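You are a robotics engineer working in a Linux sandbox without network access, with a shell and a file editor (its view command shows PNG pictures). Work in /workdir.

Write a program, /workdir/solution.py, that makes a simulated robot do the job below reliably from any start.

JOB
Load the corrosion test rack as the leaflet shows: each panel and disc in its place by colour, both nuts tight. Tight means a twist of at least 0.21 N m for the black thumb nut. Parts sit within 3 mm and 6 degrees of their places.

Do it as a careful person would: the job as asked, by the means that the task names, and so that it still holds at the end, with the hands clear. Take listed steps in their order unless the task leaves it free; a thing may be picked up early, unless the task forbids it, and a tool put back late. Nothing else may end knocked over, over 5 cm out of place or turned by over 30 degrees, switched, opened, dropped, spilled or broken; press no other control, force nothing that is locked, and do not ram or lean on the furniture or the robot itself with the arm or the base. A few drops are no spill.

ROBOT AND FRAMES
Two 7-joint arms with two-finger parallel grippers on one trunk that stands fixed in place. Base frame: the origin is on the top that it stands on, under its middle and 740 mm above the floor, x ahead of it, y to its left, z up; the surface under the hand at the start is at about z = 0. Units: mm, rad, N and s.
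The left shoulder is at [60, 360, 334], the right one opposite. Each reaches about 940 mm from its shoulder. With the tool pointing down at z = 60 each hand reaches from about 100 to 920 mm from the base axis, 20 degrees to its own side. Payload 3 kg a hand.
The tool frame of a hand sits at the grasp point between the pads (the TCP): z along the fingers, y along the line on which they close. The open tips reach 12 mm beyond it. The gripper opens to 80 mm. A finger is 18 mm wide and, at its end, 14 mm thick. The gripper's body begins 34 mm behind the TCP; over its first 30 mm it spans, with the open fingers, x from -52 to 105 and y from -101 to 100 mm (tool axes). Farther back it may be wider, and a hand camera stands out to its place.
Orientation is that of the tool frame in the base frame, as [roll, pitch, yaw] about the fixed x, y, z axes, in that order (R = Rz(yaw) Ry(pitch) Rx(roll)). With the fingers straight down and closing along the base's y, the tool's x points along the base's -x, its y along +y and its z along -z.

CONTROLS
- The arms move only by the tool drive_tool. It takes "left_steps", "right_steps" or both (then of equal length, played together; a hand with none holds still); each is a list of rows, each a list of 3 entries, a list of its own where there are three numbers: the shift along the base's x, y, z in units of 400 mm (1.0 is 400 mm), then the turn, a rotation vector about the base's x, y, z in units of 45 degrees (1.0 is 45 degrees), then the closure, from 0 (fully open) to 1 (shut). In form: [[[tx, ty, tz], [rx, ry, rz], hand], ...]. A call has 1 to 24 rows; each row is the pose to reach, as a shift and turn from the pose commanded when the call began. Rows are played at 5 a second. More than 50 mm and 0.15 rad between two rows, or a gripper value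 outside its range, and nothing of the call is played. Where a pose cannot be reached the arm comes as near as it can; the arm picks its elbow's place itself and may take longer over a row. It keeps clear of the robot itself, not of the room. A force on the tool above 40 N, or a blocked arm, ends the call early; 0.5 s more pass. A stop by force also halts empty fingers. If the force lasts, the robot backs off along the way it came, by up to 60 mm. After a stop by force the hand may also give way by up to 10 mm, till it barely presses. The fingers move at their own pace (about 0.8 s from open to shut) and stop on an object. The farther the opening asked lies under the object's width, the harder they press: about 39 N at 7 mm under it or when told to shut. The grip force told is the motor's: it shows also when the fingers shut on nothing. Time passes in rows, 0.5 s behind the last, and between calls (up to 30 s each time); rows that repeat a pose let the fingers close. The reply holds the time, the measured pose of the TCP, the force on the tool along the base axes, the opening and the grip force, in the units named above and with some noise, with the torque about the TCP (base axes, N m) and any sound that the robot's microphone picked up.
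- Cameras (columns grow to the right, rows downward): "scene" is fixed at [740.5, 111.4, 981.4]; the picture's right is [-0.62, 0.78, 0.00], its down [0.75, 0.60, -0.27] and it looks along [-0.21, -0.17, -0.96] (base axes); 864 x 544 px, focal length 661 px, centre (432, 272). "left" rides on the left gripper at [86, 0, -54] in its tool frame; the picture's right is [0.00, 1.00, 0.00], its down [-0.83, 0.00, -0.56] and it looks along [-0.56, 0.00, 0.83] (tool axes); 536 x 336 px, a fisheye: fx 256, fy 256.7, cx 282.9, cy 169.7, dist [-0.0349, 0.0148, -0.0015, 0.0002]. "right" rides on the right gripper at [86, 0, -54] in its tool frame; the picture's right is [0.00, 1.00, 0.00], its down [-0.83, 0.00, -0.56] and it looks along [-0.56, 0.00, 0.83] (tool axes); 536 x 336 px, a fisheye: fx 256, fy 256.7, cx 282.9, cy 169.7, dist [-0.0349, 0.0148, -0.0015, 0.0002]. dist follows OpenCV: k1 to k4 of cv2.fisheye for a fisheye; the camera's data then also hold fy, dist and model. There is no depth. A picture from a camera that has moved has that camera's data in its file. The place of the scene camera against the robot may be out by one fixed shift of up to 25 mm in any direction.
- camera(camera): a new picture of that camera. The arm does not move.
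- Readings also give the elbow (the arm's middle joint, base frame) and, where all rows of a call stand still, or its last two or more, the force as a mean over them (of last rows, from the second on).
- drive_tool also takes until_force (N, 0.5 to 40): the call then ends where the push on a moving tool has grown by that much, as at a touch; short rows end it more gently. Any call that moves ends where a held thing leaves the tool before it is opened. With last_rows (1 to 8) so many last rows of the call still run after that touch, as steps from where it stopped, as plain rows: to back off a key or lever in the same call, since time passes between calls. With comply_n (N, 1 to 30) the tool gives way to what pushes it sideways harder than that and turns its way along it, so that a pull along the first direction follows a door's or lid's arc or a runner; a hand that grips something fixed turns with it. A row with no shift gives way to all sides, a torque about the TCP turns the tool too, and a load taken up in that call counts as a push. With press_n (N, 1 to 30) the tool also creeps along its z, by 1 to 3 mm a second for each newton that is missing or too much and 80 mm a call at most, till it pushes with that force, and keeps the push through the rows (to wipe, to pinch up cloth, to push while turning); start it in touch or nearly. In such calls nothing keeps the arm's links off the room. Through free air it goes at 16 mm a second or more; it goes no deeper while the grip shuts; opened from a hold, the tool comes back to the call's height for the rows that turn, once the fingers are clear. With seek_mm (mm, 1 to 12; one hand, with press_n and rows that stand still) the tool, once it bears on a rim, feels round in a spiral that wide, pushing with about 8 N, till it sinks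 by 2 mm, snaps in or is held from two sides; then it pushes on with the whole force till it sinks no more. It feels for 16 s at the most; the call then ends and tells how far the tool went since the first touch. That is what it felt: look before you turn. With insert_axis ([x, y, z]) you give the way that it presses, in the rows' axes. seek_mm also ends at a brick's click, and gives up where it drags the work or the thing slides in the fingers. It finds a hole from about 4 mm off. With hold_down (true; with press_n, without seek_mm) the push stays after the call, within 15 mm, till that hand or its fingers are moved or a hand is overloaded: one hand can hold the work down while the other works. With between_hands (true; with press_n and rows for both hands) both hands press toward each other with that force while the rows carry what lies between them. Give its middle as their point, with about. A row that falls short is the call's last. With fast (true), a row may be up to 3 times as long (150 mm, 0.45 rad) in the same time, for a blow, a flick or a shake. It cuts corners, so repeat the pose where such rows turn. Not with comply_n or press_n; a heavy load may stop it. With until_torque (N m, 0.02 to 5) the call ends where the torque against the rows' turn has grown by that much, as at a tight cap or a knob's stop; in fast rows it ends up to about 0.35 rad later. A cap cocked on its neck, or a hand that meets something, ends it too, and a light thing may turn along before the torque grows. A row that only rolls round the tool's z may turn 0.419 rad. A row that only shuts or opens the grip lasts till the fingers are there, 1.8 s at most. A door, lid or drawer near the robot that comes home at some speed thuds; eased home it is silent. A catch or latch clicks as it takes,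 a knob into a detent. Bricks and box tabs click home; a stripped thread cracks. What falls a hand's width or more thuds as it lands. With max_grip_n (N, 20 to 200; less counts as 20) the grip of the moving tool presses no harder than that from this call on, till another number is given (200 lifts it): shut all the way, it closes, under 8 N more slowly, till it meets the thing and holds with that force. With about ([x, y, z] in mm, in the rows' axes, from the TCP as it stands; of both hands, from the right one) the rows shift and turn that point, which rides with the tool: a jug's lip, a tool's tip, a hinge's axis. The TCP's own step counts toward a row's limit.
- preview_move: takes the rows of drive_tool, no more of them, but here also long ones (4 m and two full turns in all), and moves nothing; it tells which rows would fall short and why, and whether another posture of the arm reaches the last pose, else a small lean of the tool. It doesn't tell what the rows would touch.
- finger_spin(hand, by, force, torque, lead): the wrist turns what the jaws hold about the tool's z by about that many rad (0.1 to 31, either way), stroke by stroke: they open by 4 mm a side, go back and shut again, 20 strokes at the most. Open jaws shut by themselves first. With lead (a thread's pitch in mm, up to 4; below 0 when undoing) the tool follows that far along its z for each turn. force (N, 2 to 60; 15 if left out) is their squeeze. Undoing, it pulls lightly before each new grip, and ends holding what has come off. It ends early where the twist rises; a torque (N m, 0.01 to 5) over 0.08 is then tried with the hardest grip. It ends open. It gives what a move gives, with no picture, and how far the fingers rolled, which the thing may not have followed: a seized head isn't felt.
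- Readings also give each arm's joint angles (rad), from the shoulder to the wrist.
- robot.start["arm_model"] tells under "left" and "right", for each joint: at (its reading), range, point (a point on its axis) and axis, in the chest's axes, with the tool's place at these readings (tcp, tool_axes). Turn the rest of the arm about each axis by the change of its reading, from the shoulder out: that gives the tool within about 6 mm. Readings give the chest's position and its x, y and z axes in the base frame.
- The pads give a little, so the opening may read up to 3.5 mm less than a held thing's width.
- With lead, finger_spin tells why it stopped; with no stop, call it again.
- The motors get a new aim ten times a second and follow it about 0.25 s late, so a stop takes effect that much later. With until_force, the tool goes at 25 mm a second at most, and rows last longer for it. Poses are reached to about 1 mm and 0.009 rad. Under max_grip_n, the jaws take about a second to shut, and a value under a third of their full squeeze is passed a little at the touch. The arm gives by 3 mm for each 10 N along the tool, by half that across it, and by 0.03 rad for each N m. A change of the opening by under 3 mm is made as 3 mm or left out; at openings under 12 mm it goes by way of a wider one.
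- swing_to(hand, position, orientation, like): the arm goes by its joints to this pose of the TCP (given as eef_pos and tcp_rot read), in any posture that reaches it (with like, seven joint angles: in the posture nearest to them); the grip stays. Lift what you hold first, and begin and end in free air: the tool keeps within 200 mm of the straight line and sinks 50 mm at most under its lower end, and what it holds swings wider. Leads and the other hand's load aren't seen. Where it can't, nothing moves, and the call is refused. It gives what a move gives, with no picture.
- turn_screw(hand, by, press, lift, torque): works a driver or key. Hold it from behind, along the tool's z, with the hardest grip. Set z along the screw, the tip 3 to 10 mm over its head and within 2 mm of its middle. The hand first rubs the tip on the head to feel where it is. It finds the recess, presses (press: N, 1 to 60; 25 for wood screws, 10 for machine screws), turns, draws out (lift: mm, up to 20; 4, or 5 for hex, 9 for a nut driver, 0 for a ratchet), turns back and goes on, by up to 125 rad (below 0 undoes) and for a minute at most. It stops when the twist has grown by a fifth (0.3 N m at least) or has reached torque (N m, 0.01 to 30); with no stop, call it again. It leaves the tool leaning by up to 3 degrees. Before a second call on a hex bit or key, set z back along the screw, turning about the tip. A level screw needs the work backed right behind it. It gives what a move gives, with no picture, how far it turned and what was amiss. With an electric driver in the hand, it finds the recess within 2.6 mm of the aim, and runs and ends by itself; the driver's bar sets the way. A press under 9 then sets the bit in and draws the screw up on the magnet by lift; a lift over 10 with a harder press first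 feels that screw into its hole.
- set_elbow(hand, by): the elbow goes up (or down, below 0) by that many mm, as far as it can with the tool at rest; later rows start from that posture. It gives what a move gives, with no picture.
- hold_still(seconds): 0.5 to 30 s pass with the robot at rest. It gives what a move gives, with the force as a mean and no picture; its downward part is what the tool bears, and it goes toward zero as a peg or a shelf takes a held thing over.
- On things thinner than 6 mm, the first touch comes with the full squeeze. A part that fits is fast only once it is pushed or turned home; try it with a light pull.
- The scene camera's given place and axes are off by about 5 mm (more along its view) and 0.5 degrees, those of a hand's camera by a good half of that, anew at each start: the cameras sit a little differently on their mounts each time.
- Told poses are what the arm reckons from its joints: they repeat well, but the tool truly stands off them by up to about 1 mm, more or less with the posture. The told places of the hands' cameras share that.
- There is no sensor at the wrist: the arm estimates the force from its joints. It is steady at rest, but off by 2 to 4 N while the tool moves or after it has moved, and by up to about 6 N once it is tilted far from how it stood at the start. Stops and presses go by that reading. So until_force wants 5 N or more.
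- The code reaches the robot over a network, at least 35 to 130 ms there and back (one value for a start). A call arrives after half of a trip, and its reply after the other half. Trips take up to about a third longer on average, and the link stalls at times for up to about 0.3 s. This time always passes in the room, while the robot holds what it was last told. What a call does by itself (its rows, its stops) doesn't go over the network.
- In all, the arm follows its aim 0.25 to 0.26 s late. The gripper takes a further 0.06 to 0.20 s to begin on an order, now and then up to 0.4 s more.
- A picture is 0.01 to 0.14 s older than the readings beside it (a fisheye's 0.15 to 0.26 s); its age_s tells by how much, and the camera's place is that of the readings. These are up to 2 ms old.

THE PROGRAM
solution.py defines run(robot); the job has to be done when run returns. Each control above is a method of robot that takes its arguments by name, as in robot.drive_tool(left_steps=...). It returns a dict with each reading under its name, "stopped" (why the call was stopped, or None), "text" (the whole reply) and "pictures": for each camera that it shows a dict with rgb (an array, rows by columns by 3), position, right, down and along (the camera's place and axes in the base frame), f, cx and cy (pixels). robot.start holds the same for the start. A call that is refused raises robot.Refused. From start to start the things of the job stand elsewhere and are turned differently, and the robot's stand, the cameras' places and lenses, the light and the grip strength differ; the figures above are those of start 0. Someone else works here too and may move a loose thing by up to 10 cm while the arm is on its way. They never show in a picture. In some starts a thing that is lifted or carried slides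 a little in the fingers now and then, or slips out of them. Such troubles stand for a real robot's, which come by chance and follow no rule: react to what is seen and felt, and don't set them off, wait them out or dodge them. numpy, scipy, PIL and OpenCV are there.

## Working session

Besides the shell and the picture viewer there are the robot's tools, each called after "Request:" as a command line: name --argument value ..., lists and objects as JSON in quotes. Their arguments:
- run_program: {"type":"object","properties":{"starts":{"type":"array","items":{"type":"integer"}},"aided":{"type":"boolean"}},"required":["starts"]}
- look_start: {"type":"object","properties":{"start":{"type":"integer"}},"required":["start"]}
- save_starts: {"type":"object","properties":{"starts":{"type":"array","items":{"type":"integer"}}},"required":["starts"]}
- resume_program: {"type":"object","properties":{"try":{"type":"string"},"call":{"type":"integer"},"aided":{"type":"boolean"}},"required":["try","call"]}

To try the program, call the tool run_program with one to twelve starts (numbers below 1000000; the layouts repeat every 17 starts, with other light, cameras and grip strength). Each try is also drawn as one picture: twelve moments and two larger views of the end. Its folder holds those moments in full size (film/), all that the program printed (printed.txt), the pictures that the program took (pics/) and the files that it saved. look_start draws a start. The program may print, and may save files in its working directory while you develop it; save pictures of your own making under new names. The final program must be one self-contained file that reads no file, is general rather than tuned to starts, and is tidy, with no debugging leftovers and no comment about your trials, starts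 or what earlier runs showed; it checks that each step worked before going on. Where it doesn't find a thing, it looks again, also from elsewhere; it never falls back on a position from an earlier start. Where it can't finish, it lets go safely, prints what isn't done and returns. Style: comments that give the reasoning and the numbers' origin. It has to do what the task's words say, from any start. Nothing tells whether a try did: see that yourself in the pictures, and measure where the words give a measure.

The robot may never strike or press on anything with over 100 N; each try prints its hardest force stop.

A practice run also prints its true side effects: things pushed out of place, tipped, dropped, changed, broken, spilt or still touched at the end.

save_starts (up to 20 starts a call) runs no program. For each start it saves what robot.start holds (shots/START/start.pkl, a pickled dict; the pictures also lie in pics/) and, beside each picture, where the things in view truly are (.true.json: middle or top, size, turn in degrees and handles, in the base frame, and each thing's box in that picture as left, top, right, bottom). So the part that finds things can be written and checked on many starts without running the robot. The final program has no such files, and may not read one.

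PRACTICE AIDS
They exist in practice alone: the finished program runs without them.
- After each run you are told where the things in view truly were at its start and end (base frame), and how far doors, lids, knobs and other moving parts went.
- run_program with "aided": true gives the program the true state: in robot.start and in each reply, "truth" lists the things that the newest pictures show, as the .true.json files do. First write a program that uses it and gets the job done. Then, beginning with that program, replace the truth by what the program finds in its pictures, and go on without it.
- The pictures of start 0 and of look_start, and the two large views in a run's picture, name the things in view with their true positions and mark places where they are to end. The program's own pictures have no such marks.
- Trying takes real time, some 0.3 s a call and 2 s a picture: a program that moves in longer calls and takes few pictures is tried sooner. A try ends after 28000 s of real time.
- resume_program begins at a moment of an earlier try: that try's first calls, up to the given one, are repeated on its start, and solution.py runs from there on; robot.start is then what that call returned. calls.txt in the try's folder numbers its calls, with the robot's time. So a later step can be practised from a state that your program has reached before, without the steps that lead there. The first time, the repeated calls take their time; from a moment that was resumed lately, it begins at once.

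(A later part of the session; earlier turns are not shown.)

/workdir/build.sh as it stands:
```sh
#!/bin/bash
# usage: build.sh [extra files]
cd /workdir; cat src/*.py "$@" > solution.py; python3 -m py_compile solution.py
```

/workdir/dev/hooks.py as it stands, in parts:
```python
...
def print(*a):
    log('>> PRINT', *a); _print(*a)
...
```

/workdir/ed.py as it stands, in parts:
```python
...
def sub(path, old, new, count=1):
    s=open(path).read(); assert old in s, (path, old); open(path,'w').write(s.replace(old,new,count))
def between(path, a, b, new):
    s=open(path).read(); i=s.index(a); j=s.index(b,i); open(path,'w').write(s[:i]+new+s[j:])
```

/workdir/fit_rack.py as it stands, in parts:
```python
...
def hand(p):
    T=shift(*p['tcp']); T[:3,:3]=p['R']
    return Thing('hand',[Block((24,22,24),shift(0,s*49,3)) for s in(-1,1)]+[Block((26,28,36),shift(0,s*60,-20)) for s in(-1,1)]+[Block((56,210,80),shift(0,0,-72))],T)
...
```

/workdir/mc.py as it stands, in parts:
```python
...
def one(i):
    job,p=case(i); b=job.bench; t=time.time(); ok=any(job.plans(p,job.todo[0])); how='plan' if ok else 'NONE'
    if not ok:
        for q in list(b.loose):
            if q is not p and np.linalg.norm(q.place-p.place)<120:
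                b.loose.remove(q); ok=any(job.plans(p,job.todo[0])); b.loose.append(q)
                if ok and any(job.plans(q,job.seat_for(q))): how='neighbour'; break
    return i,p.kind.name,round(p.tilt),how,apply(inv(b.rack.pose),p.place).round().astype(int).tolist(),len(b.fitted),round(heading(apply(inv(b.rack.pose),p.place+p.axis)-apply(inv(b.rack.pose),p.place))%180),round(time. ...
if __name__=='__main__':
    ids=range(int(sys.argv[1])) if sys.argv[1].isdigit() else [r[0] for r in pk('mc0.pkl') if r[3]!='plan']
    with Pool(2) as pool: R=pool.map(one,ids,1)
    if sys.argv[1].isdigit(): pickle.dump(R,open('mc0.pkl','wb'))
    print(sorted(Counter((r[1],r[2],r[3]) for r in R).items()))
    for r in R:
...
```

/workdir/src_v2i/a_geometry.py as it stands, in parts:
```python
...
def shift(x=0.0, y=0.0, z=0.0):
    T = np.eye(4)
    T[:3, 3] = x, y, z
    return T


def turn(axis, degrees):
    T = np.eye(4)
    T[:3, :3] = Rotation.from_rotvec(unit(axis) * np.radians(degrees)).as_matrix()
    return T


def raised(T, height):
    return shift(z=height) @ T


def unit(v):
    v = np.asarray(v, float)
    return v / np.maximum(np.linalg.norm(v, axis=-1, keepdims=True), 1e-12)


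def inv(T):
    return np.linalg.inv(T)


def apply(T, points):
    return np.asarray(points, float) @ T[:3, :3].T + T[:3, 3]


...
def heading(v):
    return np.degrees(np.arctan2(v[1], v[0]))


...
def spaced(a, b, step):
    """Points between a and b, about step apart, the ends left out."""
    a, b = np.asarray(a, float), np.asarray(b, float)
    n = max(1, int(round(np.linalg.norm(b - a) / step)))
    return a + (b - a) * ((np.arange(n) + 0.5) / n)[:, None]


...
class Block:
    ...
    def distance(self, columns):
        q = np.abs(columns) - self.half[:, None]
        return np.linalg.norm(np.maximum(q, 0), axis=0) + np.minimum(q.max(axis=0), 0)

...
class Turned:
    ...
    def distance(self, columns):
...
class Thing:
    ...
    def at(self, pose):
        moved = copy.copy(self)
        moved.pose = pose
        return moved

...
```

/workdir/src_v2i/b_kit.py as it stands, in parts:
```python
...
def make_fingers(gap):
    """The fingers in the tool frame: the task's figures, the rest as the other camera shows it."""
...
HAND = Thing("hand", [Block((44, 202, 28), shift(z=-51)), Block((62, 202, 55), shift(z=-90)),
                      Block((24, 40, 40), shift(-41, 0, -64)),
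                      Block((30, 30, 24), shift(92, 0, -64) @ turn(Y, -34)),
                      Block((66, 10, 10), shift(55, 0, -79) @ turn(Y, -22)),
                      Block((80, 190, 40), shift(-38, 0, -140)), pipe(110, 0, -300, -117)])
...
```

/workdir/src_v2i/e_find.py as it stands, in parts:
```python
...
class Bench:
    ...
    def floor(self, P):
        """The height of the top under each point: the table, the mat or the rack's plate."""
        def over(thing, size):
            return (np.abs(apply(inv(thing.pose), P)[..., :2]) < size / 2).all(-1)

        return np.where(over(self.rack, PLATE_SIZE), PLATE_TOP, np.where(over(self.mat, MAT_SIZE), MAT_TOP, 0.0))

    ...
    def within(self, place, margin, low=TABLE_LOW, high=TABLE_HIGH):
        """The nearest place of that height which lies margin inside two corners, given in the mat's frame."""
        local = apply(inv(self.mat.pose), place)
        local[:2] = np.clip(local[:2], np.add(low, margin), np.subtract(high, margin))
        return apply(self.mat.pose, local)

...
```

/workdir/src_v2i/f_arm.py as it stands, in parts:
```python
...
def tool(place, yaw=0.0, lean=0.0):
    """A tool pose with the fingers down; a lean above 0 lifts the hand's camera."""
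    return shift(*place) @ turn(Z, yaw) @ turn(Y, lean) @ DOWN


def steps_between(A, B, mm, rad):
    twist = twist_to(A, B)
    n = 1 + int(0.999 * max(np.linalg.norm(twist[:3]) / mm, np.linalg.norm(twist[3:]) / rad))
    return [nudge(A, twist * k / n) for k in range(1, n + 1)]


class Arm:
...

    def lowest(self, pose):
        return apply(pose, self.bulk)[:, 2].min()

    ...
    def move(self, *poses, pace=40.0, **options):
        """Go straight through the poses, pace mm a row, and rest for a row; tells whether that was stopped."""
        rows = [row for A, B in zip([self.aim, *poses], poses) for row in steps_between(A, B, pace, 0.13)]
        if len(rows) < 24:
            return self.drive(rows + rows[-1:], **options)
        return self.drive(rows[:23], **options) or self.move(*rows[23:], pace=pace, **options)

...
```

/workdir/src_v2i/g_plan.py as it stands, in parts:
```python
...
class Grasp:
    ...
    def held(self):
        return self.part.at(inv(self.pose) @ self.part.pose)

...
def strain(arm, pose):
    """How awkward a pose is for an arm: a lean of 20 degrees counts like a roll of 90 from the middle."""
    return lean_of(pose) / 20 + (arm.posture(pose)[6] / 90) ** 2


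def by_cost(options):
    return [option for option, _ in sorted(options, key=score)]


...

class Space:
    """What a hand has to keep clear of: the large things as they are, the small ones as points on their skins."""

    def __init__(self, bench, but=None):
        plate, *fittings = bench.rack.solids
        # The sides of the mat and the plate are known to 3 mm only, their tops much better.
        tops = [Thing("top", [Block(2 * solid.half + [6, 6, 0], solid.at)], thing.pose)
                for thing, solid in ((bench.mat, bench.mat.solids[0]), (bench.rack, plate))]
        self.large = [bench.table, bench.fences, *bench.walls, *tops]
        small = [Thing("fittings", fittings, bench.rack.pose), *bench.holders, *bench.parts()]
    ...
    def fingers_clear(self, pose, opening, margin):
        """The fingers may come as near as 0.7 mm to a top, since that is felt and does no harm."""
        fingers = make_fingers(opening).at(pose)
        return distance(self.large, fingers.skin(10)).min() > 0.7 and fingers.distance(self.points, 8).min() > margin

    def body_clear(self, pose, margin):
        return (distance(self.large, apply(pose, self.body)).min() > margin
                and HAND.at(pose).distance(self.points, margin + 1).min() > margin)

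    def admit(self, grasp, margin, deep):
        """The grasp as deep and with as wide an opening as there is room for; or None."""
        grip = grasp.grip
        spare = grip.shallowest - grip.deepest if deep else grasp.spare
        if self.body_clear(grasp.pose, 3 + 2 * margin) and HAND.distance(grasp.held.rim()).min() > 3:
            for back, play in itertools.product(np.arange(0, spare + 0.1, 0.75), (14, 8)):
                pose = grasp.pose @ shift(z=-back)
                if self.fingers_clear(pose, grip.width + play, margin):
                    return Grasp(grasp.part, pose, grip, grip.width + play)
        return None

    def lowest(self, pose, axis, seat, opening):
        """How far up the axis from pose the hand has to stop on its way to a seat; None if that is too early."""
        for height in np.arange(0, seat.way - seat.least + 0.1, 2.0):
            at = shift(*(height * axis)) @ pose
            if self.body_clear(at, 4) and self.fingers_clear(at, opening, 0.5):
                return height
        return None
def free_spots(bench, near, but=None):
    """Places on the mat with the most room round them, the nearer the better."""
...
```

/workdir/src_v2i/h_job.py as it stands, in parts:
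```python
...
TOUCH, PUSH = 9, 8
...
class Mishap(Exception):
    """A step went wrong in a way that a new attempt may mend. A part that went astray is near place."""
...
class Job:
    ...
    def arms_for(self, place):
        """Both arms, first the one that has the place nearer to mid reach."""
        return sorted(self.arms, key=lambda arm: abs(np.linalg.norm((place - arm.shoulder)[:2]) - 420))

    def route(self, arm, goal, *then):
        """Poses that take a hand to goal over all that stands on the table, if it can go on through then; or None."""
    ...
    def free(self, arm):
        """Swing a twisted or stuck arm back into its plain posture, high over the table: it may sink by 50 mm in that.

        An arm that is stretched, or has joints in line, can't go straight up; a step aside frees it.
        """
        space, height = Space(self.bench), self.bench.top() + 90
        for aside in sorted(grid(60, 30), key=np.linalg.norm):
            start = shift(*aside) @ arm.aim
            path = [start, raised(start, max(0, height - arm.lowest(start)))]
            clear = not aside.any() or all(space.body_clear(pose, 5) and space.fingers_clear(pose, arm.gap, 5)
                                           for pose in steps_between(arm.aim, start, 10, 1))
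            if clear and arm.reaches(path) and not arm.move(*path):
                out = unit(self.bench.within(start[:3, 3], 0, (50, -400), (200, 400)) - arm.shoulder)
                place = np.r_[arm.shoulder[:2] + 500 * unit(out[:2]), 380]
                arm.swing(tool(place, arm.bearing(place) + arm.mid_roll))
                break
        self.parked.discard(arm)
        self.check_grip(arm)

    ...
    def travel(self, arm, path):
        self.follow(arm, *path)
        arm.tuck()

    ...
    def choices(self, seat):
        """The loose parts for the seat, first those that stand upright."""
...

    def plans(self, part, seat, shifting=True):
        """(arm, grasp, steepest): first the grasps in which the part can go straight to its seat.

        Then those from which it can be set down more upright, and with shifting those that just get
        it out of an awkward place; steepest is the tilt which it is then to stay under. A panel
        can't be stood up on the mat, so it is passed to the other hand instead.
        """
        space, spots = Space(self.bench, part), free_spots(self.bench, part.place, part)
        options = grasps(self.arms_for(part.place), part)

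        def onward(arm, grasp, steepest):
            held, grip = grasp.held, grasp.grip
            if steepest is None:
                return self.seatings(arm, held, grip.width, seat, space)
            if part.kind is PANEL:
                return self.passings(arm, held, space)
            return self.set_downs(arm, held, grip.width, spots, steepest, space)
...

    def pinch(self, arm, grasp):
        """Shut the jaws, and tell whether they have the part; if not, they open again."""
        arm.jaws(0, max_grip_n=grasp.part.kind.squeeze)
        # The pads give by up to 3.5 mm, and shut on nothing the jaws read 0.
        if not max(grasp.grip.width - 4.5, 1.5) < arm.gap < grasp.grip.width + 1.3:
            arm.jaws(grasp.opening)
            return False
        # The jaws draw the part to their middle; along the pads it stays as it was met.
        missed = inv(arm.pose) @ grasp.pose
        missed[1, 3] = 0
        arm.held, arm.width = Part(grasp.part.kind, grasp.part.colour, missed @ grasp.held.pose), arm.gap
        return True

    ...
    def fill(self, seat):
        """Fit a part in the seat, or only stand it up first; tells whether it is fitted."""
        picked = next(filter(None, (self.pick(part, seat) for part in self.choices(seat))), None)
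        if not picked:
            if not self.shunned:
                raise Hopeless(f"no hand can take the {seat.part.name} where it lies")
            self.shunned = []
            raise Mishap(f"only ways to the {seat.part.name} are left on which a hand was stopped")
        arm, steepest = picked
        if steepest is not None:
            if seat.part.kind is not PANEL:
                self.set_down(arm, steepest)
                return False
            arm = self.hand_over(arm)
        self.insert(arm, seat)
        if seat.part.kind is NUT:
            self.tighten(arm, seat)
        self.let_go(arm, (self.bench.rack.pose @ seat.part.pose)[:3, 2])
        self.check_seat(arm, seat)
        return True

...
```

```bash
cd /workdir && cat > e.py <<'EOF'
from ed import *
between(P,'    def admit(self','    def lowest(self','''    def admit(self, grasp, margin, deep):
        """The grasp as deep and with as wide an opening as there is room for; or None."""
        grip, wide = grasp.grip, 1 + 2.5 * margin
        spare = grip.shallowest - grip.deepest if deep else grasp.spare
        if self.body_clear(grasp.pose @ shift(z=-spare), wide) and HAND.distance(grasp.held.rim()).min() > 3:
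            for back, play in itertools.product(np.arange(0, spare + 0.1, 0.75), (14, 8)):
                pose = grasp.pose @ shift(z=-back)
                if self.fingers_clear(pose, grip.width + play, margin) and self.body_clear(pose, wide):
                    return Grasp(grasp.part, pose, grip, grip.width + play)
        return None

    def passable(self, poses, opening, margin):
        """Whether the hand can go straight through the poses."""
        return all(self.body_clear(pose, 3 + margin) and self.fingers_clear(pose, opening, margin)
                   for A, B in zip(poses, poses[1:]) for pose in steps_between(A, B, 10, 1)[::-1])

''')
sub(P,'''class Space:
''','''def ways_out(bench, part):
    """The shifts by which a part can slide unhindered, the short ones first, each with the part as it then lies."""
    things, skin = bench.things(part), part.skin(4) + 1.5 * Z
    # It may touch something already, and its place is known to half a millimetre.
    tightest = min(0, distance(things, skin).min()) - 0.5
    for length, degrees in itertools.product((20, 40, 70, 110), range(0, 360, 15)):
        way = length * (bench.rack.pose @ turn(Z, degrees))[:3, 0]
        floors = bench.floor(part.rim() + way)
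        inland = np.allclose(bench.within(part.place + way, 50), part.place + way)
        if inland and np.ptp(floors) == 0 and distance(things, skin + spaced(0 * way, way, 4)[:, None]).min() > tightest:
            yield way, part.at(shift(*way[:2], floors[0] - part.rim()[:, 2].min()) @ part.pose)


def shoves(arms, part, way):
    """(arm, pose) for the shut fingertips 3 mm behind a part and 1.5 mm over its foot, about to push it along way."""
    frame, options = turn(Z, heading(way)), []
    rim = apply(inv(frame), part.rim())
    for yaw, lean in itertools.product(range(0, 360, 90), range(-40, 41, 5)):
        pose = tool((0, 0, 0), yaw, lean)
        P = make_fingers(0).at(pose).skin(3)
        lift = rim[:, 2].min() + 1.5 - P[:, 2].min()
        pushing, passing = (P[P[:, 2] + lift < rim[:, 2].max() + over] for over in (-0.5, 2))
        # A fingertip that slopes like a runner would ride over a flat part.
        if passing[:, 0].max() < pushing[:, 0].max() + 3:
            pose = frame @ shift(rim[:, 0].min() - 3 - passing[:, 0].max(), rim[:, 1].mean() - pushing[:, 1].mean(),
                                 lift) @ pose
            options += [((arm, pose), strain(arm, pose) + 2 * k) for k, arm in enumerate(arms)]
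    return by_cost(options)


class Space:
''')
sub(J,'''            clear = not aside.any() or all(space.body_clear(pose, 5) and space.fingers_clear(pose, arm.gap, 5)
                                           for pose in steps_between(arm.aim, start, 10, 1))
''','''            clear = not aside.any() or space.passable([arm.aim, start], arm.gap, 3)
''')
sub(J,'''    def pinch(self, arm, grasp):
''','''    def pushes(self, part, seat):
        """(arm, start, way) for the pushes that bring a part to where a hand can take it."""
        space = Space(self.bench, part)
        for way, moved in ways_out(self.bench, part):
            for arm, start in shoves(self.arms_for(part.place), part, way):
                end = shift(*way) @ start
                poses = [raised(start, 70), start, end, raised(end, 70)]
                if space.passable(poses, 0, 1) and min(map(arm.room, poses)) > 0.1:
                    if any(self.plans(moved, seat, instead=part)):
                        yield arm, start, way + 3 * unit(way)
                    break

    def push_clear(self, part, seat):
        """Push a part out of a place where the fingers can't get round it; it has to be found anew after that."""
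        for arm, start, way in self.pushes(part, seat):
            path = self.route(arm, raised(start, 70), start, shift(*way) @ start)
            if path:
                arm.opening = 0.0
                self.travel(arm, path)
                self.bench.loose.remove(part)
                # The fingertips feel for the top, and go along just above it.
                arm.move(raised(start, -3), pace=5, until_force=TOUCH)
                if arm.pose[2, 3] < start[2, 3] + 1:
                    start = raised(start, arm.pose[2, 3] + 1.5 - start[2, 3])
                    arm.move(start)
                    arm.move(shift(*way) @ start, pace=5, until_force=TOUCH)
                    arm.move(shift(*(-3 * unit(way))) @ arm.aim)
                else:
                    self.shunned.append(path[-1])
                arm.move(raised(arm.aim, 70), pace=15)
                raise Mishap(f"the {part.name} had to be pushed clear", part.place + way)

    def pinch(self, arm, grasp):
''')
sub(J,'''    def plans(self, part, seat, shifting=True):''','''    def plans(self, part, seat, shifting=True, instead=None):''')
sub(J,'''        can't be stood up on the mat, so it is passed to the other hand instead.
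        """
        space, spots = Space(self.bench, part), free_spots(self.bench, part.place, part)
''','''        can't be stood up on the mat, so it is passed to the other hand. The part may be imagined instead of another.
        """
        space, spots = Space(self.bench, instead or part), free_spots(self.bench, part.place, instead or part)
''')
sub(J,'''        if not picked:
            if not self.shunned:
''','''        if not picked:
            for part in self.choices(seat):
                self.push_clear(part, seat)
            if not self.shunned:
''')
EOF
cat ed.py; python3 e.py && ./build.sh && python3 - <<'EOF'
s=open('mc.py').read()
a=s.index("    if not ok:\n"); b=s.index("    return i,p.kind")
s=s[:a]+'''    if not ok:
        r=next(job.pushes(p,job.todo[0]),None)
        if r: how='push'; ok=True
'''+s[a:b]+s[b:]
a=s.index("if __name__")
s=s[:a]+'''if __name__=='__main__':
    ids=range(int(sys.argv[1])) if len(sys.argv)==2 else map(int,sys.argv[1:])
    with Pool(2) as pool:
        for r in pool.imap_unordered(one,ids,1): print(r,flush=True)
'''
open('mc.py','w').write(s)
EOF
OMP_NUM_THREADS=1 OPENBLAS_NUM_THREADS=1 timeout 560 python3 mc.py 200 > o1.txt; wc -l o1.txt; grep -v "'plan'" o1.txt
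```

```text
A='src/f_arm.py'; K='src/b_kit.py'; F='src/e_find.py'; J='src/h_job.py'; P='src/g_plan.py'; V='src/c_view.py'; G='src/a_geometry.py'; D='src/d_fit.py'
def sub(path, old, new, count=1):
    s=open(path).read(); assert old in s, (path, old); open(path,'w').write(s.replace(old,new,count))
def between(path, a, b, new):
    s=open(path).read(); i=s.index(a); j=s.index(b,i); open(path,'w').write(s[:i]+new+s[j:])
157 o1.txt
(4, 'spacer', 90, 'push', [24, -177, 18], 14, 172, 15)
(7, 'nut', 90, 'NONE', [30, -47, 39], 17, 135, 7)
(8, 'disc', 0, 'NONE', [-4, -97, 28], 13, 0, 6)
(11, 'disc', 0, 'push', [48, -159, 10], 5, 0, 11)
(13, 'nut', 180, 'NONE', [89, -81, 16], 16, 0, 15)
(16, 'disc', 0, 'push', [33, -159, 11], 12, 0, 8)
(19, 'disc', 0, 'NONE', [3, -89, 29], 12, 0, 6)
(21, 'disc', 0, 'NONE', [-5, -38, 28], 8, 0, 7)
(28, 'disc', 0, 'NONE', [6, 32, 28], 13, 0, 8)
(32, 'disc', 0, 'NONE', [25, -50, 28], 12, 0, 7)
(38, 'disc', 0, 'NONE', [11, -124, 28], 5, 0, 25)
(40, 'spacer', 90, 'NONE', [15, -39, 36], 11, 152, 7)
(36, 'disc', 0, 'neighbour', [-29, -212, 10], 9, 0, 40)
(44, 'disc', 0, 'push', [-35, -190, 10], 12, 0, 25)
(41, 'spacer', 90, 'push', [52, -125, 36], 10, 81, 30)
(53, 'spacer', 90, 'NONE', [88, -110, 18], 14, 64, 14)
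(49, 'disc', 0, 'push', [35, -219, 10], 4, 0, 34)
(59, 'spacer', 90, 'NONE', [85, -25, 18], 11, 13, 20)
(61, 'spacer', 90, 'NONE', [74, -26, 36], 10, 38, 31)
(64, 'spacer', 90, 'NONE', [3, -112, 36], 11, 137, 17)
(76, 'spacer', 90, 'NONE', [43, 21, 36], 11, 111, 28)
(69, 'spacer', 90, 'neighbour', [-23, -228, 18], 0, 69, 60)
(79, 'disc', 0, 'push', [72, 4, 29], 5, 0, 9)
(84, 'spacer', 90, 'NONE', [6, -75, 36], 14, 9, 9)
(85, 'disc', 0, 'NONE', [-2, -68, 28], 13, 0, 6)
(86, 'disc', 0, 'NONE', [-4, 13, 29], 13, 0, 7)
(90, 'disc', 0, 'NONE', [3, -33, 29], 13, 0, 6)
(78, 'spacer', 90, 'push', [-19, -134, 36], 14, 160, 67)
(94, 'disc', 0, 'NONE', [1, -109, 28], 4, 0, 21)
(98, 'disc', 0, 'NONE', [68, -101, 28], 8, 0, 15)
(106, 'disc', 0, 'push', [38, -162, 11], 12, 0, 7)
(109, 'spacer', 90, 'NONE', [-20, -36, 36], 11, 25, 7)
(112, 'spacer', 0, 'NONE', [5, -111, 34], 6, 0, 24)
(115, 'disc', 0, 'NONE', [-6, 9, 28], 13, 0, 5)
(114, 'disc', 0, 'NONE', [65, -66, 28], 5, 0, 48)
(117, 'disc', 0, 'NONE', [-116, -199, 10], 5, 0, 19)
(118, 'disc', 0, 'NONE', [62, -76, 28], 9, 0, 13)
(119, 'spacer', 90, 'NONE', [24, -45, 36], 7, 8, 9)
(122, 'disc', 0, 'NONE', [3, -125, 28], 12, 0, 33)
(123, 'spacer', 90, 'push', [-92, -154, 18], 0, 68, 17)
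(124, 'nut', 180, 'NONE', [1, -107, 34], 16, 0, 7)
(126, 'disc', 0, 'NONE', [9, 15, 29], 8, 0, 6)
(132, 'spacer', 0, 'NONE', [-9, 19, 34], 15, 0, 9)
(120, 'disc', 0, 'NONE', [-34, -212, 10], 8, 0, 102)
(139, 'spacer', 90, 'push', [77, -175, 18], 10, 31, 26)
(142, 'disc', 0, 'NONE', [-7, -95, 28], 4, 0, 12)
(147, 'disc', 0, 'NONE', [-7, -61, 28], 5, 0, 7)
```

```bash
cd /workdir && ls && wc -l src/*.py && cat build.sh
```

```text
__pycache__
b1.py
b2.py
b3.py
b4.py
b5.py
b6.py
b7.py
bm.py
build.sh
c1.py
c2.py
c3.py
c4.py
cal1.py
calL0.npy
calR0.npy
calR0b.npy
dev
e.py
ed.py
ends.py
exp
final_v2h.py
fit_rack.py
lw.py
m2.py
mc.py
mix.py
mounts9.pkl
np1.py
np2.py
np3.py
o1.txt
o2.txt
pics
runs
shots
show.py
sl.py
sl2.py
solution.py
src
src_v1
src_v2e
src_v2f
src_v2h
src_v2i
start0
t1.py
t10.py
t11.py
t12.py
t13.py
t14.py
t15.py
t16.py
t17.py
t18.py
t19.py
t2.py
t20.py
t3.py
t4.py
t5.py
t6.py
t7.py
t8.py
t9.py
tools.py
tp.py
tw.py
v
   232 src/a_geometry.py
   229 src/b_kit.py
   213 src/c_view.py
   106 src/d_fit.py
   277 src/e_find.py
   203 src/f_arm.py
   209 src/g_plan.py
   782 src/h_job.py
  2251 total
#!/bin/bash
# usage: build.sh [extra files]
cd /workdir; cat src/*.py "$@" > solution.py; python3 -m py_compile solution.py
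```

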